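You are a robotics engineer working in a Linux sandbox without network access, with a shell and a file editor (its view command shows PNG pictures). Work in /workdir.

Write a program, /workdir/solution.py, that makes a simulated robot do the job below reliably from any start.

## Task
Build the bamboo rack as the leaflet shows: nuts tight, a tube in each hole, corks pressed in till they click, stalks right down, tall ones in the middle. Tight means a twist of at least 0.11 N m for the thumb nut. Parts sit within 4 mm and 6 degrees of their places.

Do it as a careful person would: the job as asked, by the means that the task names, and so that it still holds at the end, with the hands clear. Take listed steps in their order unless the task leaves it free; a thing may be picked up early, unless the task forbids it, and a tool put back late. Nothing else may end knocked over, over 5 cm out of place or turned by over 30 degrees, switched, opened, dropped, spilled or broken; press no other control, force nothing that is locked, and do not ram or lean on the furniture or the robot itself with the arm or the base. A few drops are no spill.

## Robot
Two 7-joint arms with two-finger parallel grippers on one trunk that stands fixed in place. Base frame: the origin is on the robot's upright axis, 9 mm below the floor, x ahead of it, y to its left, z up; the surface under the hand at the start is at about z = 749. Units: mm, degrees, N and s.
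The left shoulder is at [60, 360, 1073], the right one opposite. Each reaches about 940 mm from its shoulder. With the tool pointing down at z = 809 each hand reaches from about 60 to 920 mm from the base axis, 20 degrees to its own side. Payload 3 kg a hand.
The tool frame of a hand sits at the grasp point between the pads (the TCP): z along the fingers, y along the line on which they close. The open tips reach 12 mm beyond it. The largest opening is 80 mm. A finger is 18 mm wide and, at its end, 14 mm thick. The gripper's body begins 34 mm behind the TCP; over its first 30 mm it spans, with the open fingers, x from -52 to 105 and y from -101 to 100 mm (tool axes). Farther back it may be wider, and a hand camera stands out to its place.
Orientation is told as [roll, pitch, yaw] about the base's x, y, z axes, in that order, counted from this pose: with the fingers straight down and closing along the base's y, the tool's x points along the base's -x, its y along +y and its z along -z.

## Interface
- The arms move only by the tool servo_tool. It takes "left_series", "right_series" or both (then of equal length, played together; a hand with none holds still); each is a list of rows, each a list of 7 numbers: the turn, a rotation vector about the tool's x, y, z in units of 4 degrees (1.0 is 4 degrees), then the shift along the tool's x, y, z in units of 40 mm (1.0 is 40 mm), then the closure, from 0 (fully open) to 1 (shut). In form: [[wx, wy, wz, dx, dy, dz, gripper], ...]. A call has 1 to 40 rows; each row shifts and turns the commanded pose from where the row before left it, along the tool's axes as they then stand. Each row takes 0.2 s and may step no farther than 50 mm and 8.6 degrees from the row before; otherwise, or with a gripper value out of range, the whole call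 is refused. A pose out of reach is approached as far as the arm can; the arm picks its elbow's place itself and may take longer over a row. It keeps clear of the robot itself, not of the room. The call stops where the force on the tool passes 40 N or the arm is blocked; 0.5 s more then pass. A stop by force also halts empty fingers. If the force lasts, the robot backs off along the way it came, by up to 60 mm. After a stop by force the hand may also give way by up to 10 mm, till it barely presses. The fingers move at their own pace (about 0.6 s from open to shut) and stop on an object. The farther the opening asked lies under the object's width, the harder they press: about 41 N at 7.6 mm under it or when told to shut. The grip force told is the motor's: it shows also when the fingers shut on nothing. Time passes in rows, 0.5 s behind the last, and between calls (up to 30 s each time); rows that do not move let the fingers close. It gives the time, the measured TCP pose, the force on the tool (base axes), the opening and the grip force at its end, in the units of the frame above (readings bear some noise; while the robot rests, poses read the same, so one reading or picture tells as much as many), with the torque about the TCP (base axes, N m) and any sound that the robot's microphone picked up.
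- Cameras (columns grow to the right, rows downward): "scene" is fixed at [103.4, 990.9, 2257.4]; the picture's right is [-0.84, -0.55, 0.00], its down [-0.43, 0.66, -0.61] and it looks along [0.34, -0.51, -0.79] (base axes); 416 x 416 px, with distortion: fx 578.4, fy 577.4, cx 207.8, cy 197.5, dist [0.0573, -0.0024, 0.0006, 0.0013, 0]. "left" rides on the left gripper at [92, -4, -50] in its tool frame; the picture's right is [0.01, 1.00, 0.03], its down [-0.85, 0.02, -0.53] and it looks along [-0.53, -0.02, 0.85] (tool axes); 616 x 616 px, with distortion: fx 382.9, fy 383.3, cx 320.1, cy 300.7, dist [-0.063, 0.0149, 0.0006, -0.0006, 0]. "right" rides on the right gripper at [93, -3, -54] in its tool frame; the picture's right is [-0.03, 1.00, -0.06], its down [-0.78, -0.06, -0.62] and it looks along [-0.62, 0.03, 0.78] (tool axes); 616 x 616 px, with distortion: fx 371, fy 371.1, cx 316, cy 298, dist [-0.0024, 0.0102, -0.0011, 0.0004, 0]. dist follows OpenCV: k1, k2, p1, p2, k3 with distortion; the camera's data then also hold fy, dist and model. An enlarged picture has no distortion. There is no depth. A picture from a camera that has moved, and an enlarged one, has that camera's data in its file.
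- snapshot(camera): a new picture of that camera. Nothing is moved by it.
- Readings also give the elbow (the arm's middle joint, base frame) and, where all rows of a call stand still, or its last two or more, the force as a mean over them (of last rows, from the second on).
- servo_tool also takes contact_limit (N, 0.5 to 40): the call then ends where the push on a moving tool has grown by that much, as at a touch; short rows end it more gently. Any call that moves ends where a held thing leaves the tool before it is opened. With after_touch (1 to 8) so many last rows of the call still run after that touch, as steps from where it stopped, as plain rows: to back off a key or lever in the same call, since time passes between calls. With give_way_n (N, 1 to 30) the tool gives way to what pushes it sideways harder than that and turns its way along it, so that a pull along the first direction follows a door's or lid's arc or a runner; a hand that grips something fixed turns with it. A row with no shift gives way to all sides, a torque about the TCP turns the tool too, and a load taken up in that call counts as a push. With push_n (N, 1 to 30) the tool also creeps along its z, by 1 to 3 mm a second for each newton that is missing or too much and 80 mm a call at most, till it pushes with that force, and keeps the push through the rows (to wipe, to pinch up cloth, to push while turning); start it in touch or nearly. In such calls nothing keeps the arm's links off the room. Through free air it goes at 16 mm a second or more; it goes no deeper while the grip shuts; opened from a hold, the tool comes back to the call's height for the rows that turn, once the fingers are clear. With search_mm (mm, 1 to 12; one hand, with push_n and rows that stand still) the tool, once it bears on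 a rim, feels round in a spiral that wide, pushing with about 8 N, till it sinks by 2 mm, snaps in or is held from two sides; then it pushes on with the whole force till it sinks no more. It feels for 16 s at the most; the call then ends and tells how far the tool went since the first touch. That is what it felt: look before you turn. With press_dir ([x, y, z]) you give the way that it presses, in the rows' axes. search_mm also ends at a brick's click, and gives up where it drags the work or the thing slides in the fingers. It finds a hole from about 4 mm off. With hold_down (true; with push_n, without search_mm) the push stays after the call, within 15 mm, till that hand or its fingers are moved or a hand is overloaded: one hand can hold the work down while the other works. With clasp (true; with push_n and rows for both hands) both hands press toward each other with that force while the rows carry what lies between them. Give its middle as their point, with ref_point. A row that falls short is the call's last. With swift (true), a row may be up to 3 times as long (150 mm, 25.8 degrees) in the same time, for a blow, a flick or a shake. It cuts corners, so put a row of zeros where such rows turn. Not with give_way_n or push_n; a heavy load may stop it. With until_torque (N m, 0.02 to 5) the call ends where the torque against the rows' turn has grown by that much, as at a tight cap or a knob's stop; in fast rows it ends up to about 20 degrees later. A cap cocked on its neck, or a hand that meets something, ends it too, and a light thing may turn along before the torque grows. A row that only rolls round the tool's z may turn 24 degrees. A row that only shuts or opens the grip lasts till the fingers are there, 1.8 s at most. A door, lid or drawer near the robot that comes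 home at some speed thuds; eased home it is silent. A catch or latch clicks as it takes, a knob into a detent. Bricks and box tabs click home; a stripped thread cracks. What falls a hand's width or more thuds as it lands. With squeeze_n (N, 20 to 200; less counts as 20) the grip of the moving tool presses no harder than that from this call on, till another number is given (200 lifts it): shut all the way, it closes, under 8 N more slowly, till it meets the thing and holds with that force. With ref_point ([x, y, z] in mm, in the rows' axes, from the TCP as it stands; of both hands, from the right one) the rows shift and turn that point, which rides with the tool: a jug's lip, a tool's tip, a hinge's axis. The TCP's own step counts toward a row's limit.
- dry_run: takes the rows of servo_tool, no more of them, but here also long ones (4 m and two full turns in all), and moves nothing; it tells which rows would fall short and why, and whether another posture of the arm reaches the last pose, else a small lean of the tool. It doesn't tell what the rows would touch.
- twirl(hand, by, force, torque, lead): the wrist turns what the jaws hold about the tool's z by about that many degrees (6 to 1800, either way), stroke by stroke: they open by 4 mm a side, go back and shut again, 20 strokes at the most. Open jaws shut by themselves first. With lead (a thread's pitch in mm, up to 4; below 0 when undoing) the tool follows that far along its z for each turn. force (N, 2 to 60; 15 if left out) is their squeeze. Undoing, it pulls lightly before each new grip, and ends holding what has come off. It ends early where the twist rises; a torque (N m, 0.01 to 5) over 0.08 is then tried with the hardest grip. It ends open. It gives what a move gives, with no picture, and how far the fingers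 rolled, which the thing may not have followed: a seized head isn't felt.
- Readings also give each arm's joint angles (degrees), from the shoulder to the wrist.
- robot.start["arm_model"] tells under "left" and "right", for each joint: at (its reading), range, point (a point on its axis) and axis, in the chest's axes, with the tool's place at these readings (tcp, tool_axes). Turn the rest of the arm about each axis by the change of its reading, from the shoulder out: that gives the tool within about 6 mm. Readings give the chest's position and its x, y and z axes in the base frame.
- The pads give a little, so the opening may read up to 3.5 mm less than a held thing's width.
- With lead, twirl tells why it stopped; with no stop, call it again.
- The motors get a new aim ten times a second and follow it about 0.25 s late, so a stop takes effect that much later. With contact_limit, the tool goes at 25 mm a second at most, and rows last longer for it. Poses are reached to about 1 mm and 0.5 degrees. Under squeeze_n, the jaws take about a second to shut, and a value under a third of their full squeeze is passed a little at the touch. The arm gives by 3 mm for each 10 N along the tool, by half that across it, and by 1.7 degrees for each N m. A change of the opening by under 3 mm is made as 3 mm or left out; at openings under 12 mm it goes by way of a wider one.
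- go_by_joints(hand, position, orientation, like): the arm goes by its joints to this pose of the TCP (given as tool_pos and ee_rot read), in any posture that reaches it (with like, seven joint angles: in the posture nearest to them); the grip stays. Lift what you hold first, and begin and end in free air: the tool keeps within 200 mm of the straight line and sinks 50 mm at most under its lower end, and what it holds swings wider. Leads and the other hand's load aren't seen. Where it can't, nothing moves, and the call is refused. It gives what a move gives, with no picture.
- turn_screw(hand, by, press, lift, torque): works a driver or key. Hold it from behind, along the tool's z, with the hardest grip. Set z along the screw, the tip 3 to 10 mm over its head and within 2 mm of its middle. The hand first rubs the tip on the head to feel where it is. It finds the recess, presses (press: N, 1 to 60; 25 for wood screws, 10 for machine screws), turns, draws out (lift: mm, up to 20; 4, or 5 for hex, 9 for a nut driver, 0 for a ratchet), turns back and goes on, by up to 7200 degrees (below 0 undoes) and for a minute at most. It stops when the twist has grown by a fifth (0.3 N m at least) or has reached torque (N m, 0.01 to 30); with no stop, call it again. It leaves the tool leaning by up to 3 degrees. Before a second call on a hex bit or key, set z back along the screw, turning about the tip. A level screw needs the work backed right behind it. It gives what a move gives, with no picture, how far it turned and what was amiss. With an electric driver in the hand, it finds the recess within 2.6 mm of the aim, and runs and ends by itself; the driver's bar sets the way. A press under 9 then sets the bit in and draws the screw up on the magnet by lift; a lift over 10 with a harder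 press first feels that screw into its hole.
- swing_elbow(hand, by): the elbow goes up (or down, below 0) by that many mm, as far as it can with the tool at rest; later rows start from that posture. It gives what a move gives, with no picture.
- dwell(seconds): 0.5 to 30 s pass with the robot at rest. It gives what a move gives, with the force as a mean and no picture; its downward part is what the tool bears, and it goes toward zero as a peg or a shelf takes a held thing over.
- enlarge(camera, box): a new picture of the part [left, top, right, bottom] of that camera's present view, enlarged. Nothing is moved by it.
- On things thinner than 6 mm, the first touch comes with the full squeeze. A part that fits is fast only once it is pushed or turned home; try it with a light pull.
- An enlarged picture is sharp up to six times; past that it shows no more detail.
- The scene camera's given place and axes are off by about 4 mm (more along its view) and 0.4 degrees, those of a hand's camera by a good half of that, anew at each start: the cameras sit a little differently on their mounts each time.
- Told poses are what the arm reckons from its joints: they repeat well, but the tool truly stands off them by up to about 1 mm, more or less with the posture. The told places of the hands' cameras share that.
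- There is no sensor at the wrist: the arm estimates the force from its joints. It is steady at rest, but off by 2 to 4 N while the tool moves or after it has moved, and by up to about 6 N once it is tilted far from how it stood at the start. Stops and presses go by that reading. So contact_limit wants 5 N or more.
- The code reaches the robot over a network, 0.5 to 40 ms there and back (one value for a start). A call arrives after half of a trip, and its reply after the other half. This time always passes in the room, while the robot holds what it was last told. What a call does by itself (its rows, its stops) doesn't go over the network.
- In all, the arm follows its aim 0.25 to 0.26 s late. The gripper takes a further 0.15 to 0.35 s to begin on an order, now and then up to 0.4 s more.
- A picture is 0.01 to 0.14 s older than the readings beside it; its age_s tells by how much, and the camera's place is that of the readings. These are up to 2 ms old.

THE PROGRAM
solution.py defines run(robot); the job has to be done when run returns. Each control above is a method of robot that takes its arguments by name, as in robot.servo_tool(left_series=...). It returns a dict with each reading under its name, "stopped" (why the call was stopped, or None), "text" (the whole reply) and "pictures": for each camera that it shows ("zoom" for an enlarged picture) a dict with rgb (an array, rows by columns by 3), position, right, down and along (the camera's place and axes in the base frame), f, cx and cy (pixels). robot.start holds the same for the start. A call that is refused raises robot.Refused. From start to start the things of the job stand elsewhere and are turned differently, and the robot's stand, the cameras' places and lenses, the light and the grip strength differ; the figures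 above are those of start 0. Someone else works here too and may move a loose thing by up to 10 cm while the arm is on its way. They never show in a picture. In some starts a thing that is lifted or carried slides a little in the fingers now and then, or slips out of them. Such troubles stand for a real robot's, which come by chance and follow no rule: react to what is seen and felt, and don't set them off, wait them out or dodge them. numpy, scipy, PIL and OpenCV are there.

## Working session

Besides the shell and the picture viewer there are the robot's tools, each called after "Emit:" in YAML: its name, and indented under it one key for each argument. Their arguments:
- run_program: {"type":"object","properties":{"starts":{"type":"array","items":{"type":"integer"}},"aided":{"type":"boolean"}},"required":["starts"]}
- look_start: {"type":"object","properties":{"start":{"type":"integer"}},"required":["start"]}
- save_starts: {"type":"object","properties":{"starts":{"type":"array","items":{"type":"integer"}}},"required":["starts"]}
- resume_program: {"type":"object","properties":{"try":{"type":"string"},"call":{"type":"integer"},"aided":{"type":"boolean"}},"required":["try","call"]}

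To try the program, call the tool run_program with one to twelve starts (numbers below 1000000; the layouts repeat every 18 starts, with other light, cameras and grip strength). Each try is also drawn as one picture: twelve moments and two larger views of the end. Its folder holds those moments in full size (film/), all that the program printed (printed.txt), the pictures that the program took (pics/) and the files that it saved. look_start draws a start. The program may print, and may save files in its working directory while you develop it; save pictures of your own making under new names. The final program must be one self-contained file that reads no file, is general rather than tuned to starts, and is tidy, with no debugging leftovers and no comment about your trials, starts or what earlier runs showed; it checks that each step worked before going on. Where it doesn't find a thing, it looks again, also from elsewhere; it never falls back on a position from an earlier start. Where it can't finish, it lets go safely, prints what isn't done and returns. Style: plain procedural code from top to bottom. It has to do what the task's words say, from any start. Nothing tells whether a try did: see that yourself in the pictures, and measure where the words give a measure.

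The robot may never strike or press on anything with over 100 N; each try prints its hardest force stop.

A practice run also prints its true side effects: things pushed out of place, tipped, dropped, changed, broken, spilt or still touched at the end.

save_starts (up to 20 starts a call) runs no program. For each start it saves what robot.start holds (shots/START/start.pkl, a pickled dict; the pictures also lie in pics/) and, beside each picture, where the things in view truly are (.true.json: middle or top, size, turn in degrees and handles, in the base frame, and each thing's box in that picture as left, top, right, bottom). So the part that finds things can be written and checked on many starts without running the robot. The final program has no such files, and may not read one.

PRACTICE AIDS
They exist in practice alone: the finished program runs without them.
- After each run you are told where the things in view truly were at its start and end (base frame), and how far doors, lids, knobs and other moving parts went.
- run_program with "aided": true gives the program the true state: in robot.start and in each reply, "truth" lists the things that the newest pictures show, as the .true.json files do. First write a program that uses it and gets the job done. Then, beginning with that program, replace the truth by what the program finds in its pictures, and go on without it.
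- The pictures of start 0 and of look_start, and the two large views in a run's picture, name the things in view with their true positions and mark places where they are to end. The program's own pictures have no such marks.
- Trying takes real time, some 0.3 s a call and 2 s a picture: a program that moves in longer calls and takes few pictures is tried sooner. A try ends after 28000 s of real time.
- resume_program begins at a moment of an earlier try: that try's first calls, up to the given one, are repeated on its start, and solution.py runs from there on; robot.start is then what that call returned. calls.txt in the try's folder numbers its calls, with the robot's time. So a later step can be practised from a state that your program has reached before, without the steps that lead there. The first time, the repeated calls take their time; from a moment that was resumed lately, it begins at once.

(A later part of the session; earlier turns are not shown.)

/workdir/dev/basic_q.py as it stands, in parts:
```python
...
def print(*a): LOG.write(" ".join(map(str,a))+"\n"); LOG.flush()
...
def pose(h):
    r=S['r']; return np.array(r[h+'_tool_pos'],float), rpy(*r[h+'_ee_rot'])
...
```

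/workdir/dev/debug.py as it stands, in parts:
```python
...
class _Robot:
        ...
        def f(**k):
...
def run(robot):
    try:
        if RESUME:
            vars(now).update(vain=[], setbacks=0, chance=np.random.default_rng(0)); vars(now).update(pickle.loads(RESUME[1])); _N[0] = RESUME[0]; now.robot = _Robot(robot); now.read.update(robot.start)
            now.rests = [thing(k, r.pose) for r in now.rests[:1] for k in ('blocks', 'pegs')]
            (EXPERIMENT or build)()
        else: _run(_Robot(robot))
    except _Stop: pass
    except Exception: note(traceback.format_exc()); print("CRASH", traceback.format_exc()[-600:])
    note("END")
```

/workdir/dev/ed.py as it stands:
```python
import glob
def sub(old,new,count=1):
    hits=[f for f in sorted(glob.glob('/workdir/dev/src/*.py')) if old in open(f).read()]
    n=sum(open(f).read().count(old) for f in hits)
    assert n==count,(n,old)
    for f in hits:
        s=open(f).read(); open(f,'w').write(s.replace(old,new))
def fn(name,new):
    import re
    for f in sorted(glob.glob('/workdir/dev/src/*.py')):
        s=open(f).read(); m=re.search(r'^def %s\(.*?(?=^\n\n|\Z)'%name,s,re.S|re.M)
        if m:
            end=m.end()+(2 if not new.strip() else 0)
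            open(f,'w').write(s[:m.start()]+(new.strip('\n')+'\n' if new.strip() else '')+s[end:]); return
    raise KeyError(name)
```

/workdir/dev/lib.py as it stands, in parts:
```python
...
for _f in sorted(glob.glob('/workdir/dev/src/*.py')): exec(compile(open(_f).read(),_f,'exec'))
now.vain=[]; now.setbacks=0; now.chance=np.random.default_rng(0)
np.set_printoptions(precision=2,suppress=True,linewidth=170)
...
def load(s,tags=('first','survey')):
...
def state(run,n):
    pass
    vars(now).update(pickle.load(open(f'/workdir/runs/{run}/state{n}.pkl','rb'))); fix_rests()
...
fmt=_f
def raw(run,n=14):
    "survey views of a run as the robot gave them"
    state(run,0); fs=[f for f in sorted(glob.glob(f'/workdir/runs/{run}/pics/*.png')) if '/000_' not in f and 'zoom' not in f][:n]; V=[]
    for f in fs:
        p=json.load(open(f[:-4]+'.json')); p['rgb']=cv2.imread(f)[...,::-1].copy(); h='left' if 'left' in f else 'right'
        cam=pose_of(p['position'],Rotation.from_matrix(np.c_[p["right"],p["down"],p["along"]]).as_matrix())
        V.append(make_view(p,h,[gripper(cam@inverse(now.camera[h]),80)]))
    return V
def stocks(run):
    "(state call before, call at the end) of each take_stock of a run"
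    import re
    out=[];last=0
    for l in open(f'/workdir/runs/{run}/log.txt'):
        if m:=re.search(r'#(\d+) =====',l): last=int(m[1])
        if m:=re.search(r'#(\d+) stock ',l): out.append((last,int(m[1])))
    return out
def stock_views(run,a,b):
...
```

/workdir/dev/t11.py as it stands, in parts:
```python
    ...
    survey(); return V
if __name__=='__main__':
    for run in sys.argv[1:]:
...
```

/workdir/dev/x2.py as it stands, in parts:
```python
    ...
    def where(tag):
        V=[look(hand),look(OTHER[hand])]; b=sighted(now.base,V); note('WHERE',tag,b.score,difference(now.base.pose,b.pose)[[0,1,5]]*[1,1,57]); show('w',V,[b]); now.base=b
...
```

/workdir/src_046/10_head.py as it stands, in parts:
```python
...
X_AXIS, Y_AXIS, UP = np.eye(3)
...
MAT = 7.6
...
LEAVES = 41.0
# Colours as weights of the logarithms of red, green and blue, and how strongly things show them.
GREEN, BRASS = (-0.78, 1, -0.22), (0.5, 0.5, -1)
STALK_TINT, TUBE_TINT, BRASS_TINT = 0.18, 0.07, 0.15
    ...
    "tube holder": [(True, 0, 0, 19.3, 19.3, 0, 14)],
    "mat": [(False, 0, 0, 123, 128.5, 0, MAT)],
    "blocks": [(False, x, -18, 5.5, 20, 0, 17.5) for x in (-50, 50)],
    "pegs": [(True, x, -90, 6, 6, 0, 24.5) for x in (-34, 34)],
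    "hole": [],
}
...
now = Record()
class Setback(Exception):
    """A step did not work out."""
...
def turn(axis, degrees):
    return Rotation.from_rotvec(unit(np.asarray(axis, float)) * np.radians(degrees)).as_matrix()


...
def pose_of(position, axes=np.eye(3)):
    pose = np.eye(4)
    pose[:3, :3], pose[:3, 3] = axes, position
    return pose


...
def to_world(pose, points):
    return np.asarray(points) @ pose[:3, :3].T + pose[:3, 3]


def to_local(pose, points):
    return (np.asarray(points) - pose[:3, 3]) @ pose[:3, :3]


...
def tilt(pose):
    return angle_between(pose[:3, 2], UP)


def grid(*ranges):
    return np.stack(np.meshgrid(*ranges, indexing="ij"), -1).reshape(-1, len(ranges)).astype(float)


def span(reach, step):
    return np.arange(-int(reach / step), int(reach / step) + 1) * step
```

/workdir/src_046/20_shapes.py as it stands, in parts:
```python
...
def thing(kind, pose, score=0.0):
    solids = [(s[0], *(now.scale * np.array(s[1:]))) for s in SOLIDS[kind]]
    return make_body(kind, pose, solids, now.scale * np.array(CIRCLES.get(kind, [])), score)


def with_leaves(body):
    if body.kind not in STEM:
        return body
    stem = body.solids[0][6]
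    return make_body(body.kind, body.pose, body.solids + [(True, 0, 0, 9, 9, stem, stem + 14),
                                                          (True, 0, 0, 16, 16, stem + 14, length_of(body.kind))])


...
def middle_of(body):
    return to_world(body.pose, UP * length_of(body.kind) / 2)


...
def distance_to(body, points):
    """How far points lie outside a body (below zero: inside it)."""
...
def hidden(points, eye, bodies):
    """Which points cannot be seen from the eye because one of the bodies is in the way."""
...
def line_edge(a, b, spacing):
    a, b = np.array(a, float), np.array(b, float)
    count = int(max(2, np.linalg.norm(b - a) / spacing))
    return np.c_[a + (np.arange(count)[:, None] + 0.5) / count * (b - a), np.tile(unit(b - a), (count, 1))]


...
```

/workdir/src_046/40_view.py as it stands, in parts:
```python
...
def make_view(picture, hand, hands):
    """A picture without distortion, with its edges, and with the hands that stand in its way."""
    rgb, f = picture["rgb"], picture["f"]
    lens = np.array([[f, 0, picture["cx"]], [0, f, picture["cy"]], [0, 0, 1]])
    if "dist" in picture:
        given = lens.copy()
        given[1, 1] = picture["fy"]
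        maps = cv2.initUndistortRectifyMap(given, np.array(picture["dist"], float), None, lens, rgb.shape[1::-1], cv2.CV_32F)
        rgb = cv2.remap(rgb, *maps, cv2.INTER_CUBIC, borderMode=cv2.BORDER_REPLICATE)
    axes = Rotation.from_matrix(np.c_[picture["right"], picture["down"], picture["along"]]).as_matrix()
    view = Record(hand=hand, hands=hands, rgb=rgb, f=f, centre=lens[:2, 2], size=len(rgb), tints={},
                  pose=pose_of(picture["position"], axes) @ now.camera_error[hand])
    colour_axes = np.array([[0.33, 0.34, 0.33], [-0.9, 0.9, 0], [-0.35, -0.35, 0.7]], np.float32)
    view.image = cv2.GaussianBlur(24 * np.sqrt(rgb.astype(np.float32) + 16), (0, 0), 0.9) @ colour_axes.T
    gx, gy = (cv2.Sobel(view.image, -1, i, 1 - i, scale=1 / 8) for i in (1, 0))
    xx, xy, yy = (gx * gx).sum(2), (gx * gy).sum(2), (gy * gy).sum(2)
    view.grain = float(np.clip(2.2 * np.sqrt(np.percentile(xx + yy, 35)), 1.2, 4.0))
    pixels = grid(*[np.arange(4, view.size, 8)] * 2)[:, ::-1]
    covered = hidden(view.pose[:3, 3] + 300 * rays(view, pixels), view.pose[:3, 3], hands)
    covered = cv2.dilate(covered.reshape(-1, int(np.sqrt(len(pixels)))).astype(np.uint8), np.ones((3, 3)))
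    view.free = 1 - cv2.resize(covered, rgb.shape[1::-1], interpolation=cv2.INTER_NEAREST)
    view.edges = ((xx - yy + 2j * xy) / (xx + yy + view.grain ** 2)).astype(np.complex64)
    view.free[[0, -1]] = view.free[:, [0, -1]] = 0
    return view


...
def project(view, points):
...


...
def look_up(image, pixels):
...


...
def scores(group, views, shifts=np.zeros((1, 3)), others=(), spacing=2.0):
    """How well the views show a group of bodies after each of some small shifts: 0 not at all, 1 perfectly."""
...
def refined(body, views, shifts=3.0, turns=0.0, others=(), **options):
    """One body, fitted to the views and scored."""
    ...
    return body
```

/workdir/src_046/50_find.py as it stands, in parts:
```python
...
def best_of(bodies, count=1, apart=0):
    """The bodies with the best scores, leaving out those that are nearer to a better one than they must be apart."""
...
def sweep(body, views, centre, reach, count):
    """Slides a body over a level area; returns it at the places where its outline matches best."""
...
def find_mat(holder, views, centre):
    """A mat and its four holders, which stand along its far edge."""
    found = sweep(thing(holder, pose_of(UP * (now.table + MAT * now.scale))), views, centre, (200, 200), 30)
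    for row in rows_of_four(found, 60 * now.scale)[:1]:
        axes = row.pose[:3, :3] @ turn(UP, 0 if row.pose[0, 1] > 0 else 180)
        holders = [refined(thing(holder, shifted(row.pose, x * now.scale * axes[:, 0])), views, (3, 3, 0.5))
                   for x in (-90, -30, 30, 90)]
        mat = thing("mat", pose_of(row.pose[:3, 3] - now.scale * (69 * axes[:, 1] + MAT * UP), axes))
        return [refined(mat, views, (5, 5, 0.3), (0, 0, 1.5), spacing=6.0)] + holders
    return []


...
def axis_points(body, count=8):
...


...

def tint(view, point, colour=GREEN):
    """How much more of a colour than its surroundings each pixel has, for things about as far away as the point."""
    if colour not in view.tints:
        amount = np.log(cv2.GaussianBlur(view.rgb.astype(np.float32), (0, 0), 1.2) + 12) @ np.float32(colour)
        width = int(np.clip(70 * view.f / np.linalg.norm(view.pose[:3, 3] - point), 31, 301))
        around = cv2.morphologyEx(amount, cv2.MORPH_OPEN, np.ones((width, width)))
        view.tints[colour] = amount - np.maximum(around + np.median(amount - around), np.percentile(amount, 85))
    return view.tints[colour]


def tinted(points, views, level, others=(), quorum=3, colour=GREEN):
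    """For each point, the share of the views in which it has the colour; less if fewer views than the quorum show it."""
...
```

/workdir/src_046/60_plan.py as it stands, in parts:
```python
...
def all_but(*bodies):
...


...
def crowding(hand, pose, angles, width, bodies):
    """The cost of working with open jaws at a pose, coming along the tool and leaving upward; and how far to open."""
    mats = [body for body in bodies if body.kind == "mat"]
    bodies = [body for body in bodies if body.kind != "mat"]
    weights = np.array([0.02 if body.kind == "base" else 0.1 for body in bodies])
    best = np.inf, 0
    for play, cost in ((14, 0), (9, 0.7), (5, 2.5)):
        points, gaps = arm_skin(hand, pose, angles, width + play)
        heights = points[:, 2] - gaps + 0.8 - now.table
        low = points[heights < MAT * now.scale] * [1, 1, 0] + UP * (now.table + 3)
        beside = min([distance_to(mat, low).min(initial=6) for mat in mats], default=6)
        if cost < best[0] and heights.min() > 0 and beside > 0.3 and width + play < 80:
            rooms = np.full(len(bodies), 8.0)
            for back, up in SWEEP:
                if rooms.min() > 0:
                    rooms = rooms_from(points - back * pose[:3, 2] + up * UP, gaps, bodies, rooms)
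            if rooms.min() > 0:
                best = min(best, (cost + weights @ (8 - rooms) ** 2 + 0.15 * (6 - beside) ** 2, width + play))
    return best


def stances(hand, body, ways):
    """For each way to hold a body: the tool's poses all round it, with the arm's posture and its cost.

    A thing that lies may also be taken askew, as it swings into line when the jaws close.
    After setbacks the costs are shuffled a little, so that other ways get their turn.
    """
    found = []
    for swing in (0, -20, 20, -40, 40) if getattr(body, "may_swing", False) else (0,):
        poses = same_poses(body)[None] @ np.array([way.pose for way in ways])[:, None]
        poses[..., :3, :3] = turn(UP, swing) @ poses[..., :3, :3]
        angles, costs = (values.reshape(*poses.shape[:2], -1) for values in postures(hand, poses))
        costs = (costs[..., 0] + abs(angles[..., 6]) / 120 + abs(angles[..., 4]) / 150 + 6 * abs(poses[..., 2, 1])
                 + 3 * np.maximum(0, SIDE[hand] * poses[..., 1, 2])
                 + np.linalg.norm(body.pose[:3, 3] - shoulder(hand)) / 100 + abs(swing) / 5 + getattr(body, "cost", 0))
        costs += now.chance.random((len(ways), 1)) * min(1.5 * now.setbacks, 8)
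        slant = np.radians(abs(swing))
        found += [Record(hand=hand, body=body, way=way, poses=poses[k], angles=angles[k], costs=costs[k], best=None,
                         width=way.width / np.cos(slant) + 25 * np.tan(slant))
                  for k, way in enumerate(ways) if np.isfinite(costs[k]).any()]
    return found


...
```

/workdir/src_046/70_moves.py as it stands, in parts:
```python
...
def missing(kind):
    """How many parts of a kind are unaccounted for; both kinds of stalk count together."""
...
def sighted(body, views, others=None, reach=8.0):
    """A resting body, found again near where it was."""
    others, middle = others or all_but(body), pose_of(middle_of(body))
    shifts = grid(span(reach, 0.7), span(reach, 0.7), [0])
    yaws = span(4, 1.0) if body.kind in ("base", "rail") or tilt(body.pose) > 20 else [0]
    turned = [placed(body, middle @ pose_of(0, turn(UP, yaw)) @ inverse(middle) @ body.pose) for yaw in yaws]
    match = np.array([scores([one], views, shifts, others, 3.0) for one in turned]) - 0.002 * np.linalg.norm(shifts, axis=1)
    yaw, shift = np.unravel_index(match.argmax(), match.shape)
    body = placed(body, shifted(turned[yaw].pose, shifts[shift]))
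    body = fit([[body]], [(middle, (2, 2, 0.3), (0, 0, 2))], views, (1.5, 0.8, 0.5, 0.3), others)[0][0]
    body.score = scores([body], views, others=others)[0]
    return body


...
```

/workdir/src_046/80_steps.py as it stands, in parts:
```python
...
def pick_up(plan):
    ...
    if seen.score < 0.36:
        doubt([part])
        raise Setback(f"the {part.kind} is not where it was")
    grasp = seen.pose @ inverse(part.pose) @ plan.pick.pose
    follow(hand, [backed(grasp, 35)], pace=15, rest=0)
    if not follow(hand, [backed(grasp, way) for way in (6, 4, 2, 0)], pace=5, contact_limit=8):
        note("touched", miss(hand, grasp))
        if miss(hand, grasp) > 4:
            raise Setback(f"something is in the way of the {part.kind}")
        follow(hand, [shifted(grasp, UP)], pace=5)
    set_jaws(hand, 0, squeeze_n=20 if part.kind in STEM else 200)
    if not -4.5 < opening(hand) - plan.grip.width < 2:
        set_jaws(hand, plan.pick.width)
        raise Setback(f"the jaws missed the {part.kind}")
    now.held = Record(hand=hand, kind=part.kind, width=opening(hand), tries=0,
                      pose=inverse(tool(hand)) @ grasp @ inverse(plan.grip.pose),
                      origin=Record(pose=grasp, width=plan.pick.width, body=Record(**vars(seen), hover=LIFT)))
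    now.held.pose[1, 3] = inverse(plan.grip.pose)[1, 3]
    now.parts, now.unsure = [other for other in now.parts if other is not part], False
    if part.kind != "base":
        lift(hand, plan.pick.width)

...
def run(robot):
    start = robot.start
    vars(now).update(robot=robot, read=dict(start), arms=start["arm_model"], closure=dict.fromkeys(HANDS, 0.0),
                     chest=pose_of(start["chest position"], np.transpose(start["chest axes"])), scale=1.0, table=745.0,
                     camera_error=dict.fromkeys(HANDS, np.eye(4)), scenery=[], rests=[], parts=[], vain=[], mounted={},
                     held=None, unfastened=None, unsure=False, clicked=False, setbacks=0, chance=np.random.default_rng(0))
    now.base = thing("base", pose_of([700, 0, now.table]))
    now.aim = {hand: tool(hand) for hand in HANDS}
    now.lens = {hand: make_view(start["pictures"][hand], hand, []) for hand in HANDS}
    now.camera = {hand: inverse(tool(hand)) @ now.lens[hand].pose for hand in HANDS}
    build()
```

View /workdir/view/m.png

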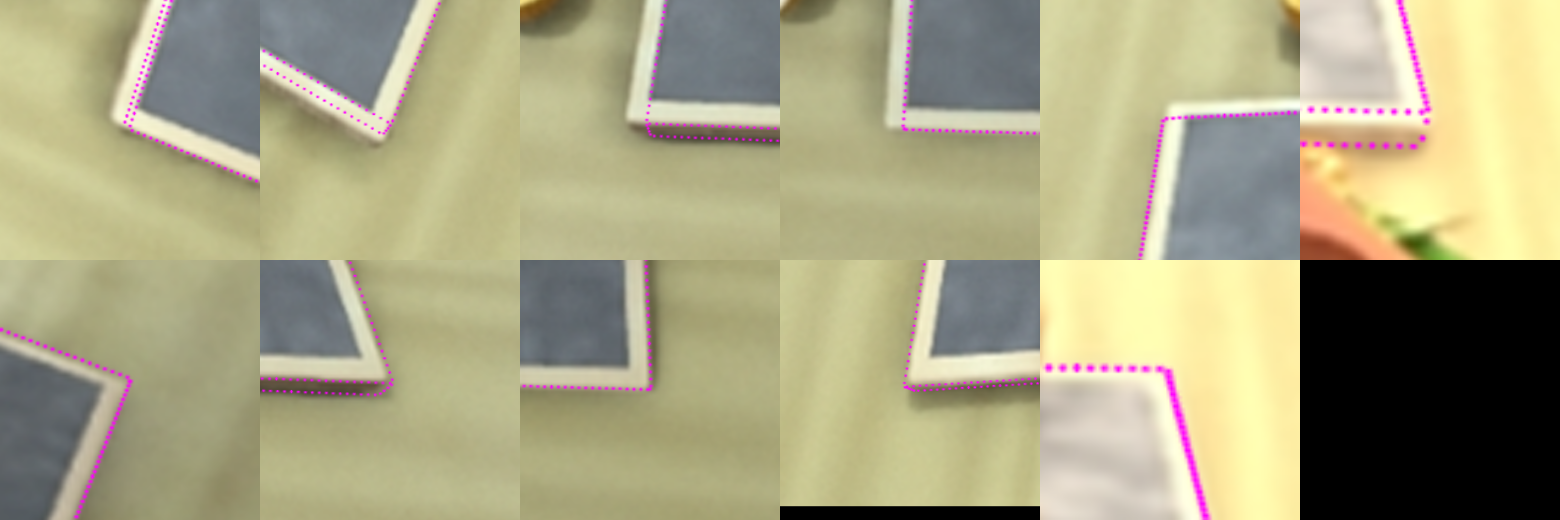

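```bash
cd /workdir/dev; cat >> lib.py <<'EOF'
def survey_views(run):
    "survey views with the calibrated cameras, and the state after the survey"
    n=sorted(int(f.split('state')[-1][:-4]) for f in glob.glob(f'/workdir/runs/{run}/state*.pkl'))[1]
    V=raw(run); state(run,n)
    for v in V: v.pose=v.pose@now.camera_error[v.hand]
    return V
EOF
cat > t19.py <<'EOF'
exec(open('lib.py').read())
for s in (97,108,109,110,111,112,113,114,116,117):
    V=survey_views(f'046_start{s}'); out=[]
    for mat in [b for b in now.scenery if b.kind=='mat']:
        o=[]
        for ax,sg in ((0,-1),(0,1),(1,-1),(1,1)):
            n=np.eye(3)[ax]*sg; t=np.eye(3)[1-ax]; steps=np.arange(112,140,.25)
            line=line_edge(*to_world(mat.pose,[t*-110+UP*MAT,t*110+UP*MAT]),4.); prof=[]
            for v in V:
                P=line[None,:,:3]+(steps*now.scale)[:,None,None]*(mat.pose[:3,:3]@n); px=project(v,P).astype(np.float32); ok=look_up(v.free,px).all(0)
                if ok.sum()>20: g=cv2.remap(v.image[...,0],px,None,cv2.INTER_LINEAR)[:,ok]; prof.append(np.median(np.gradient(g,axis=0),1))
            p=np.mean(prof,0); k=p.argmax(); o.append('%.1f/%.1f'%(steps[k],steps[k+p[k:k+32].argmin()]))
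        out.append(' '.join(o))
    print(s,'%.3f'%now.scale,' | '.join(out),flush=True)
EOF
python3 t19.py
```

```text
97 1.037 118.0/122.5 122.8/127.8 128.5/133.0 123.0/127.0 | 123.0/128.0 117.5/122.5 124.0/128.5 127.5/131.5
108 1.025 118.0/122.5 122.2/127.8 128.5/133.0 122.2/126.5 | 123.0/128.0 117.8/122.5 123.5/128.2 127.2/131.5
109 1.025 117.5/122.2 122.8/128.0 128.0/133.0 122.5/127.2 | 120.2/126.0 120.0/124.2 124.0/129.0 124.5/129.2
110 1.026 118.8/123.0 122.2/127.0 128.5/133.0 123.0/127.5 | 118.2/123.2 122.5/127.0 124.0/128.5 127.0/131.0
111 0.966 122.0/126.2 118.5/123.2 128.2/133.0 122.2/126.8 | 120.5/126.0 120.2/125.0 124.5/128.8 124.5/128.8
112 0.980 119.0/123.0 121.2/126.0 128.8/133.2 120.5/125.2 | 121.5/126.0 119.0/122.8 124.2/129.0 124.8/129.0
113 0.967 117.2/122.0 122.5/128.0 127.8/132.5 122.8/127.8 | 122.0/127.5 118.0/122.8 124.0/129.0 125.0/130.2
114 1.033 119.0/123.8 121.8/126.5 128.5/133.0 121.5/125.8 | 118.2/123.5 121.8/126.8 123.5/128.2 127.8/132.0
116 1.004 122.5/126.8 118.2/123.2 128.5/132.8 122.2/126.5 | 119.8/124.5 121.0/125.5 123.2/128.0 127.5/132.2
117 1.001 121.5/126.2 118.5/123.5 128.2/133.0 122.5/127.0 | 122.8/127.8 118.0/123.2 123.5/128.0 127.0/132.0
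```

```bash
cd /workdir/dev; cat > t19.py <<'EOF'
exec(open('lib.py').read())
for run,i,p in (('046_start110',1,[539,-315,752.]),('042_start58',-1,[724,-75,741.]),('046_start114',1,None)):
    a,b=stocks(run)[i]; V=stock_views(run,a,b)
    if p is None:
        state(run,b); T=now.read['truth']; T=T['things'] if isinstance(T,dict) else T; print([t['centre'] for t in T if 'nut' in t['name']],now.table); continue
    p=np.array(p); R=[]
    for yaw in range(0,360,20):
        R+=[b for b in sweep(thing('nut',pose_of(UP*(now.table+10.15*now.scale),turn(UP,yaw)@turn(Y_AXIS,90))),V,p,(0,0),60) if np.linalg.norm(middle_of(b)-p)<8]
    for b in best_of(R,3):
        f=refined(b,V,2.5,(12,12,0),all_but())
        print(run,fmt([b.pose,b.score,f.pose,f.score]),'gleam',tinted(axis_points(f),V,BRASS_TINT,colour=BRASS).mean().round(2),fmt([scores([f],[v])[0] for v in V]))
EOF
python3 t19.py; grep "SABOT\|closer nut\|plan nut\|drag\|SETB" ../runs/046_start114/log.txt | cut -c1-220 | head -12;  grep "SABOT\|closer nut\|plan nut\|sighted nut\|drag\|SETB" ../runs/046_start97/log.txt | cut -c1-220 | head -19
```

```text
046_start110 [<[547 -315 752.8] z[-1 0 0] x180> 0.25 <[545.2 -315.5 751.5] z[-0.98 0.2 0.03] x174> 0.39] gleam 0.38 [0 0.49 0.41 0.39 0.44 0.46 0 0 0 0 0 0.07 0 0 0 0 0 0 0 0 0 0 0 0 0 0 0 0]
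046_start110 [<[533 -311 752.8] z[0.94 -0.34 0] x-16> 0.23 <[531.5 -312.2 753.1] z[0.97 -0.24 0.01] x-17> 0.19] gleam 0.4 [0 0.16 -0.06 0.14 0.26 0.42 0 0 0 0 0 0.12 0 0 0 0 0 0 0 0 0 0 0 0 0 0 0 0]
046_start110 [<[539 -315 752.8] z[0.17 -0.98 0] x-90> 0.23 <[539 -315.4 751.1] z[0.23 -0.97 0.08] x-78> 0.12] gleam 0.45 [0 0.21 0.13 0.15 0.08 0.05 0 0 0 0 0 0.08 0 0 0 0 0 0 0 0 0 0 0 0 0 0 0 0]
042_start58 [<[720 -79 741.8] z[0.77 0.64 0] x30> 0.23 <[720.6 -79.6 740.4] z[0.71 0.7 0.09] x42> 0.33] gleam 0.83 [0.21 0.36 0.35 0.41 0.33 0.35 0.2 0.11 0 0 0 0.18]
042_start58 [<[724 -81 741.8] z[0.5 0.87 0] x71> 0.23 <[720.8 -79.8 740.2] z[0.7 0.71 0.08] x52> 0.33] gleam 0.84 [0.21 0.36 0.31 0.4 0.33 0.36 0.2 0.12 0 0 0 0.22]
042_start58 [<[732 -79 741.8] z[-0.94 0.34 0] x164> 0.21 <[732.4 -77.6 741.4] z[-0.97 0.24 0.07] x162> 0.24] gleam 0.85 [0.24 0.2 0.32 0.3 0.19 0.07 0.31 0.11 0 0 0 0.33]
[[617.0, -197.0, 740.0], [675.0, 69.0, 824.0]] 730.9796333031103
 275   136 #66 SABOTAGE sleeve 3 6 <[640.9 150.5 810.8] z[0 0 1] x-19>
 278   141 #69 SETBACK the sleeve slipped out
 461   311 #173 plan nut right lean 0 [0 0 14.5] pick <[592.9 -348.8 753.6] z[0 0 -1] x180> 35 6.33 put <[675.3 69.8 830.5] z[0 0 -1] x-150> 35 8 True
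 502   350 #194 plan nut right lean 0 [0 0 14.5] pick <[623.2 -278.7 753.7] z[0 0 -1] x-150> 35 6.78 put <[638.1 -160.4 830.6] z[0 0 -1] x-160> 35 6.67 True
 514   363 #202 SABOTAGE nut 4 6 <[634.6 -219.5 837.7] z[0 0 1] x24>
 516   367 #205 SETBACK the nut slipped out
 598   425 #245 drag right <[616.5 -197.3 756.6] z[0.11 0.63 -0.77] x80> [-45 0 0]
 619   458 #250 SETBACK no nut can be taken
 680   522 #292 plan nut right lean -15 [-0.83 0 16.4] pick <[576 -198.7 747.5] z[0.26 0 -0.97] x180> 35 9.78 put <[637.2 -161.6 832.8] z[0.24 0.09 -0.97] x-160> 35 8.58 True
 883   697 #384 SABOTAGE tube 3 14 <[879.3 98.9 853.7] z[-0.01 -0.01 1] x-179>
 887   701 #387 SETBACK the tube slipped out
1348  1026 #529 SETBACK the cork would not go in
 431   114 #60 closer nut <[609 -158.9 752.3] z[-1 -0.03 0] x-179> 0.57 [[<[608.9 -158.7 752.7] z[-1 -0.03 0] x0> 0.78]]
 465   147 #77 SABOTAGE sleeve 0 4 <[603.3 252.6 799.1] z[0 0 1] x-20>
 468   151 #80 SETBACK the sleeve slipped out
 583   270 #149 SABOTAGE sleeve 5 10 <[740.6 71.1 818.9] z[0 0 1] x-39>
 586   274 #152 SETBACK the sleeve slipped out
 702   397 #222 SABOTAGE rail 0 12 <[610.2 360.1 808.6] z[0 0 1] x-69>
 705   401 #225 SETBACK the rail slipped out
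 844   511 #289 plan nut right lean 0 [0 0 14.5] pick <[644.5 -314.6 764.6] z[0 0 -1] x180> 35 6.73 put <[608.2 146.6 843.1] z[0 0 -1] x-140> 35 7.9 True
 849   518 #292 sighted nut 0.77 [0.32 0.44 -0.22 0 0 0]
 886   550 #310 plan nut right lean 90 [3.2 0 11.3] pick <[597.8 -159.3 755.4] z[0 0 -1] x-177> 35 6.82 put <[660.9 -83.3 839.6] z[0 1 0] x56> 35 8.41 True
 890   555 #313 sighted nut 0.61 [0.08 0.14 -0.1 0 -0 -0.01]
 896   562 #317 SABOTAGE nut 0 22 <[608.9 -158.9 800] z[-1 -0.03 0] x157>
 900   566 #320 SETBACK the nut slipped out
 971   624 #360 plan nut left lean 30 [1.6 0 17.3] pick <[605.2 -185.6 759.5] z[0.49 0.09 -0.87] x10> 35 10.4 put <[661.8 -79 845.6] z[-0.38 -0.32 -0.87] x-140> 35 8.67 True
 982   643 #363 sighted nut 0.74 [-0.46 -0.43 0.02 0 0 -0]
1048   693 #390 SETBACK the nut would not line up
1107   732 #417 SABOTAGE tube 2 12 <[699.6 430.5 848.3] z[-0.01 0 1] x10>
1111   736 #420 SETBACK the tube slipped out
1465   992 #542 SABOTAGE tube 11 12 <[663.2 -10.6 890.7] z[0 0 1] x-27>
```

```bash
cd /workdir/dev; cat > _e.py <<'EOF'
from ed import *
sub('''    "mat": [(False, 0, 0, 123, 128.5, 0, MAT)],
    "blocks": [(False, x, -18, 5.5, 20, 0, 17.5) for x in (-50, 50)],
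    "pegs": [(True, x, -90, 6, 6, 0, 24.5) for x in (-34, 34)],
''','''    "mat": [(False, 0, 0, 125.1, 130, 0, MAT - 0.6), (False, 0, 0, 120.3, 125.3, 0, MAT)],
    "blocks": [(False, x, -15, 5.5, 20, 0, 17.5) for x in (-50, 50)],
    "pegs": [(True, x, -87, 6, 6, 0, 24.5) for x in (-34, 34)],
''')
sub('''        return [refined(mat, views, (5, 5, 0.3), (0, 0, 1.5), spacing=6.0)] + holders''','''        return [sighted(mat, views, holders, 6.0)] + holders''')
sub('''if body.kind in ("base", "rail") or tilt(body.pose) > 20 else [0]''','''if body.kind in ("base", "rail", "mat") or tilt(body.pose) > 20 else [0]''')
sub('''        low = points[heights < MAT * now.scale] * [1, 1, 0] + UP * (now.table + 3)
''','''        sunk = np.maximum(0, MAT * now.scale - heights)
        coming = points - sunk[:, None] / max(-pose[2, 2], 0.3) * pose[:3, 2]
        low = np.vstack([points[sunk > 0], coming[sunk > 0]]) * [1, 1, 0] + UP * (now.table + 3)
''')
sub('''    After setbacks the costs are shuffled a little, so that other ways get their turn.
''','''    Poses in which a grip has failed cost more, and after setbacks all costs are shuffled a little.
''')
sub('''        costs += now.chance.random((len(ways), 1)) * min(1.5 * now.setbacks, 8)
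''','''        failures = sum((np.linalg.norm(poses[..., :3, 3] - pose[:3, 3], axis=-1) < 8)
                       & (abs(poses[..., :3, 1] @ pose[:3, 1]) > 0.95) for pose in now.failed_grips)
        costs += 20 * failures ** 2 + now.chance.random((len(ways), 1)) * min(1.5 * now.setbacks, 8)
''')
sub('''            raise Setback(f"something is in the way of the {part.kind}")''','''            now.failed_grips.append(grasp)
            raise Setback(f"something is in the way of the {part.kind}")''')
sub('''        raise Setback(f"the jaws missed the {part.kind}")''','''        now.failed_grips.append(grasp)
        raise Setback(f"the jaws missed the {part.kind}")''')
sub('''vain=[], mounted={},''','''vain=[], failed_grips=[], mounted={},''')
sub('''def tint(view, point, colour=GREEN):''','''def odd_spots(views, centre, reach, others, count):
    """The places on the table where something small that is not known yet stands out most from its surroundings."""
    xs, ys = span(reach[0], 4), span(reach[1], 4)
    points = grid(xs, ys, [12]) + [*centre[:2], now.table]
    opaque = [with_leaves(body) for body in (*others, *now.rests) if body.kind != "mat"]
    total, seen = np.zeros((2, len(points)))
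    for view in views:
        near, around = (np.sqrt(cv2.medianBlur(view.rgb, width) + 16.0) for width in (9, 41))
        pixels = project(view, points)
        free = look_up(view.free, pixels) * ~hidden(points, view.pose[:3, 3], opaque)
        total += free * np.log(1 + np.linalg.norm(look_up(24 * (near - around) @ COLOUR_AXES.T, pixels), axis=1))
        seen += free
    oddness = (total / (seen + 0.5)).reshape(len(xs), -1)
    peaks = np.flatnonzero((oddness >= cv2.dilate(oddness, np.ones((9, 9)))) & (oddness > 1.5))
    peaks = peaks[(np.min([distance_to(body, points[peaks]) for body in opaque], axis=0) > 4) & (to_local(now.table_edge, points[peaks])[:, 0] > 0)]
    return sorted([thing("hole", pose_of(points[k]), oddness.flat[k] / 4) for k in peaks], key=credit, reverse=True)[:count]


def tint(view, point, colour=GREEN):''')
sub('''    colour_axes = np.array([[0.33, 0.34, 0.33], [-0.9, 0.9, 0], [-0.35, -0.35, 0.7]], np.float32)
''','')
sub('''0.9) @ colour_axes.T''','''0.9) @ COLOUR_AXES.T''')
sub('''# Colours as weights of the logarithms''','''# Brightness and two hues as weights of red, green and blue.
COLOUR_AXES = np.float32([[0.33, 0.34, 0.33], [-0.9, 0.9, 0], [-0.35, -0.35, 0.7]])
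# Colours as weights of the logarithms''')
EOF
python3 _e.py; sed -i 's/^now.vain=\[\]; /now.vain=[]; now.failed_grips=[]; /' lib.py; sed -i 's/vars(now).update(vain=\[\], /vars(now).update(vain=[], failed_grips=[], /' debug.py
cat > t20.py <<'EOF'
"""t20.py RUN : odd spots on each take_stock that had a small thing to find"""
exec(open('lib.py').read())
for d in sorted(glob.glob(f'/workdir/runs/{sys.argv[1]}*')):
    run=d.split('/')[-1]; done=set()
    for a,b in stocks(run):
        state(run,a)
        for kind in ('sleeve','nut','cork'):
            if missing(kind)>0 and not now.held and (kind,len(now.mounted)) not in done and os.path.exists(f'{d}/state{b}.pkl'):
                done.add((kind,len(now.mounted)))
                state(run,b); T=now.read['truth']; T=T['things'] if isinstance(T,dict) else T
                T=[np.array(t['centre']) for t in T if kind in t['name']]+[middle_of(p) for p in now.parts if p.kind==kind and p.score>.7]
                V=[v for v in stock_views(run,a,b) if v.f<600]; t=time.time()
                F=odd_spots(V,np.array([740, now.middle, now.table]), (340, 640),all_but(),6)
                print(run[9:],a,kind,'%ds'%(time.time()-t),' '.join('%.2f%s'%(f.score,'*' if any(np.linalg.norm((f.pose[:3,3]-p)[:2])<(28 if kind=='sleeve' else 14) for p in T) else '@%d,%d'%tuple(f.pose[:2,3]) if i<2 else '') for i,f in enumerate(F)),flush=True)
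EOF
python3 t20.py 046 > /tmp/a.txt 2>&1 & python3 t20.py 042 > /tmp/b.txt 2>&1; wait; cat /tmp/a.txt /tmp/b.txt
```

```text
108 89 sleeve 1s 1.04@612,-98 1.03@684,-150 1.01 0.99 0.99 0.99*
108 185 nut 0s 1.05@612,-98 1.03* 1.01 0.96 0.94 0.90
109 142 nut 0s 1.02@804,-143 0.99@764,-135 0.94 0.94 0.94 0.93
109 208 nut 0s 0.99@764,-135 0.96@784,-319 0.95 0.94 0.94 0.93
110 69 sleeve 0s 1.05@768,186 1.04@792,274 1.04 1.03 1.02 1.02
110 249 nut 0s 0.98@920,-109 0.96@716,-117 0.92 0.92 0.92 0.90
111 67 sleeve 0s 1.07@696,263 1.05@656,-92 0.96 0.96 0.95 0.95
111 443 cork 0s 1.00* 0.97@700,-184 0.96 0.95 0.92 0.88
111 639 cork 1s 0.95@768,-144 0.94@620,-140 0.93 0.89 0.87 0.87
112 68 sleeve 0s 1.02@696,291 0.97* 0.97 0.92 0.92 0.92
112 238 nut 0s 0.99@784,-132 0.94@668,-88 0.94 0.93* 0.93 0.91
112 308 nut 0s 1.02* 0.99@784,-132 0.95 0.93 0.92 0.92
113 137 nut 0s 0.99@764,-59 0.91@828,-83 0.90 0.89 0.89 0.89
113 254 nut 0s 0.99@764,-59 0.91@828,-83 0.90 0.89 0.89 0.88
114 69 sleeve 0s 0.99* 0.98* 0.97 0.95 0.95 0.95
114 205 nut 0s 0.96@656,-212 0.96@612,-180 0.95 0.94 0.94 0.94
116 131 nut 0s 1.01@820,-146 1.00@812,-82 0.99* 0.93 0.91 0.91
116 334 cork 1s 1.02@820,-146 1.00@812,-82 0.99* 0.88 0.88 0.87
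116 695 cork 1s 1.03@824,-146 1.00@812,-82 0.97 0.88 0.88 0.85
97 80 sleeve 0s 0.96* 0.96@628,-122 0.96 0.95 0.95 0.95*
97 152 sleeve 0s 0.99* 0.98@624,265 0.96 0.95 0.95 0.95
97 320 nut 1s 0.99@616,-150 0.97@872,-426 0.96 0.95 0.95 0.94
97 734 cork 0s 0.96@616,-146 0.96@872,-422 0.96 0.95 0.95 0.94
0 92 sleeve 1s 1.01@704,186 0.99@680,190 0.98* 0.97 0.97 0.96
0 431 cork 0s 0.99@636,-93 0.95@792,-373 0.94 0.94 0.93 0.92
1 69 sleeve 0s 0.99@804,-140 0.97@656,251 0.97* 0.96 0.96 0.94
2 69 sleeve 0s 1.08@764,177 1.06@776,217 1.05 1.04* 1.04 1.04
2 191 nut 0s 0.96@920,-110 0.94* 0.93 0.91 0.91 0.90
2 259 nut 1s 1.02@636,-190 0.97* 0.93 0.93 0.90 0.90
2 525 cork 0s 1.06* 1.02@636,-198 0.95 0.92 0.90 0.89
2 628 cork 0s 1.05* 1.02@636,-190 0.96 0.91 0.89 0.89
21 88 sleeve 0s 1.05@692,263 1.04@668,263 1.03* 1.01* 0.97 0.96
24 67 sleeve 0s 1.00* 0.98* 0.96 0.95 0.94 0.92
24 138 sleeve 0s 0.99* 0.97@704,125 0.97* 0.97 0.97 0.96
24 239 nut 0s 1.02* 0.93@820,-490 0.91 0.91 0.91 0.91
24 349 nut 1s 1.03* 0.97@728,-238 0.93 0.92 0.91 0.91
24 506 cork 1s 1.03* 0.97@728,-238 0.97 0.92 0.92 0.92
24 637 cork 0s 1.01* 0.92@820,-490 0.91 0.91 0.90 0.90
29 70 sleeve 0s 1.07@756,177 1.05@728,197 1.04 1.04 0.98 0.95
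29 121 sleeve 1s 1.11* 1.06@756,177 1.05 1.04 1.04 0.94
29 237 nut 0s 1.04* 0.94@888,313 0.94 0.91 0.90 0.90
29 491 cork 0s 1.01* 1.01* 0.93 0.90 0.90 0.88
29 597 cork 0s 1.05* 0.96@720,-150 0.92 0.91 0.89 0.87
29 706 cork 0s 1.02@636,-78 0.93@828,-138 0.89 0.89 0.88 0.86
41 87 sleeve 0s 1.02@648,372 0.97* 0.93 0.90 0.90 0.89
41 193 nut 0s 0.99* 0.97@764,-59 0.92 0.90 0.89 0.88
58 69 sleeve 0s 1.03@696,291 1.02* 0.98 0.97 0.92 0.90
58 141 sleeve 1s 1.02@696,291 1.01* 0.98 0.98 0.97 0.89
58 308 nut 0s 0.96@788,-196 0.95@756,-148 0.95 0.88 0.88 0.88
```

```bash
cd /workdir/dev; cat > t21.py <<'EOF'
exec(open('lib.py').read())
def cases():
    out=[]
    for d in sorted(glob.glob('/workdir/runs/04[26]*')):
        run=d.split('/')[-1]; done=set()
        for a,b in stocks(run):
            state(run,a)
            for kind in ('sleeve','nut','cork'):
                if missing(kind)>0 and not now.held and (kind,len(now.mounted)) not in done and os.path.exists(f'{d}/state{b}.pkl'):
                    done.add((kind,len(now.mounted))); known=[middle_of(p) for p in all_but() if p.kind==kind]
                    state(run,b); T=now.read['truth']; T=T['things'] if isinstance(T,dict) else T
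                    T=[np.array(t['centre']) for t in T if kind in t['name']]+[middle_of(p) for p in now.parts if p.kind==kind and p.score>.6]
                    T=[p for p in T if all(np.linalg.norm(p-k)>12 for k in known)]
                    if T and T[0][2]>700: out.append((run,a,b,kind,T[0]))
                    state(run,a)
    return out
if not os.path.exists('/tmp/cases.pkl'): pickle.dump(cases(),open('/tmp/cases.pkl','wb'))
C=pickle.load(open('/tmp/cases.pkl','rb'))
if __name__=='__main__':
  for run,a,b,kind,p in C[int(sys.argv[1])::2]:
    V=[v for v in stock_views(run,a,b) if v.f<600]; others=all_but()
    xs, ys = span(340, 4), span(640, 4)
    points = grid(xs, ys, [12]) + [740,now.middle, now.table]
    opaque = [with_leaves(body) for body in (*others, *now.rests) if body.kind != "mat"]
    dist=np.min([distance_to(body, points) for body in opaque], axis=0); ok=(dist>4)&(to_local(now.table_edge, points)[:, 0] > 0)
    M={}; seen=0
    for view in V:
        near=(24*np.sqrt(cv2.medianBlur(view.rgb,9)+np.float32(16)))@COLOUR_AXES.T
        pixels = project(view, points); free = look_up(view.free, pixels) * ~hidden(points, view.pose[:3, 3], opaque); seen=seen+free
        c=look_up(near,pixels); ring=np.array([look_up(near,pixels+22*turn(UP,a)[:2,0]) for a in range(0,360,30)])
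        d=np.sort(np.linalg.norm(ring-c,axis=2),0); h=np.sort(np.linalg.norm((ring-c)[...,1:],axis=2),0)
        L=np.log(cv2.medianBlur(view.rgb,9)+np.float32(12))@np.float32([1,-.3,-.7]); w=np.sort(look_up(L,pixels)-np.array([look_up(L,pixels+22*turn(UP,a)[:2,0]) for a in range(0,360,30)]),0)
        for k,v in dict(d0=np.log(3+d[0]),d2=np.log(3+d[2]),h0=np.log(3+h[0]),h2=np.log(3+h[2]),w0=np.clip(w[0],-.1,.3),w2=np.clip(w[2],-.1,.3)).items(): M[k]=M.get(k,0)+free*v
    o=[]
    for k,m in M.items():
        m=np.where(ok,m/(seen+.5),-9).reshape(len(xs),-1); peaks=np.flatnonzero((m>=cv2.dilate(m,np.ones((9,9))))&(m>-9)); peaks=peaks[np.argsort(-m.flat[peaks])]
        hit=np.linalg.norm((points[peaks]-p)[:,:2],axis=1)<(28 if kind=='sleeve' else 14)
        o.append('%s:%2d'%(k,min(99,hit.argmax()) if hit.any() else 99))
    print('%-4s %4d %-6s'%(run[9:],a,kind),' '.join(o),flush=True)
EOF
python3 t21.py 99; python3 t21.py 0 > /tmp/a.txt 2>&1 & python3 t21.py 1 > /tmp/b.txt 2>&1; wait; cat /tmp/a.txt /tmp/b.txt | sort -k3,3
```

```text
0     431 cork   d0:99 d2: 0 h0: 0 h2: 0 w0: 4 w2: 3
111   443 cork   d0: 0 d2: 0 h0: 0 h2: 0 w0: 0 w2: 0
116   334 cork   d0: 2 d2: 1 h0: 0 h2: 3 w0: 0 w2: 0
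116   695 cork   d0: 1 d2:99 h0: 0 h2: 2 w0: 0 w2: 1
2     525 cork   d0: 0 d2: 0 h0: 0 h2: 0 w0: 0 w2: 0
2     628 cork   d0:99 d2: 2 h0:10 h2: 7 w0: 2 w2: 3
24    506 cork   d0: 4 d2: 2 h0:12 h2: 0 w0: 1 w2: 1
24    637 cork   d0: 0 d2: 0 h0: 1 h2: 0 w0: 1 w2: 0
29    491 cork   d0: 2 d2: 1 h0: 0 h2: 0 w0: 0 w2: 0
29    597 cork   d0: 1 d2: 0 h0: 0 h2: 0 w0: 0 w2: 0
97    734 cork   d0: 1 d2: 2 h0:12 h2:25 w0: 1 w2: 1
108   185 nut    d0: 0 d2: 0 h0: 0 h2: 0 w0: 0 w2: 0
109   142 nut    d0: 0 d2: 7 h0: 0 h2: 0 w0: 0 w2: 0
109   208 nut    d0: 0 d2: 6 h0: 0 h2: 0 w0: 1 w2: 0
110   249 nut    d0: 6 d2:99 h0: 1 h2:10 w0: 0 w2: 4
112   238 nut    d0: 0 d2: 5 h0: 0 h2: 0 w0: 0 w2: 0
112   308 nut    d0: 0 d2: 0 h0: 0 h2: 0 w0: 0 w2: 0
114   205 nut    d0: 1 d2: 3 h0: 0 h2: 0 w0: 0 w2: 0
116   131 nut    d0: 0 d2: 1 h0: 0 h2: 0 w0: 0 w2: 0
2     191 nut    d0: 0 d2: 3 h0: 0 h2: 1 w0: 0 w2: 0
2     259 nut    d0: 0 d2: 1 h0: 0 h2: 0 w0: 0 w2: 0
24    239 nut    d0: 0 d2: 0 h0: 0 h2: 0 w0: 0 w2: 0
24    349 nut    d0: 0 d2: 0 h0: 0 h2: 0 w0: 0 w2: 0
29    237 nut    d0: 0 d2: 0 h0: 0 h2: 0 w0: 0 w2: 0
41    193 nut    d0: 0 d2: 0 h0: 0 h2: 2 w0: 0 w2: 0
58    308 nut    d0: 2 d2:12 h0: 0 h2: 3 w0: 0 w2: 0
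97    320 nut    d0: 0 d2: 4 h0: 0 h2: 1 w0: 0 w2: 0
0      92 sleeve d0: 1 d2: 1 h0: 2 h2: 0 w0:13 w2:12
1      69 sleeve d0: 3 d2: 3 h0: 1 h2: 0 w0:10 w2: 0
108    89 sleeve d0: 0 d2: 3 h0: 0 h2: 0 w0:17 w2: 0
110    69 sleeve d0: 7 d2:10 h0:17 h2: 0 w0: 1 w2: 0
111    67 sleeve d0:16 d2:11 h0: 3 h2: 0 w0:17 w2: 0
112    68 sleeve d0: 0 d2: 1 h0: 0 h2: 0 w0: 0 w2: 0
114    69 sleeve d0: 1 d2: 0 h0: 0 h2: 0 w0: 0 w2: 0
2      69 sleeve d0: 5 d2: 1 h0: 2 h2: 0 w0: 1 w2: 0
21     88 sleeve d0: 0 d2: 1 h0: 0 h2: 0 w0: 0 w2: 0
24     67 sleeve d0: 0 d2: 0 h0: 0 h2: 0 w0: 1 w2: 0
24    138 sleeve d0: 2 d2: 0 h0: 0 h2: 0 w0: 2 w2: 0
29     70 sleeve d0:41 d2:18 h0:56 h2:99 w0:99 w2:99
29    121 sleeve d0:28 d2:15 h0:53 h2:99 w0:99 w2:99
41     87 sleeve d0: 1 d2: 1 h0: 0 h2: 1 w0: 1 w2: 0
58     69 sleeve d0: 0 d2: 1 h0: 0 h2: 0 w0: 0 w2: 0
58    141 sleeve d0: 0 d2: 1 h0: 0 h2: 0 w0: 2 w2: 0
97     80 sleeve d0: 0 d2: 2 h0: 0 h2: 0 w0: 1 w2: 0
97    152 sleeve d0: 1 d2: 1 h0: 1 h2: 0 w0: 0 w2: 0
```

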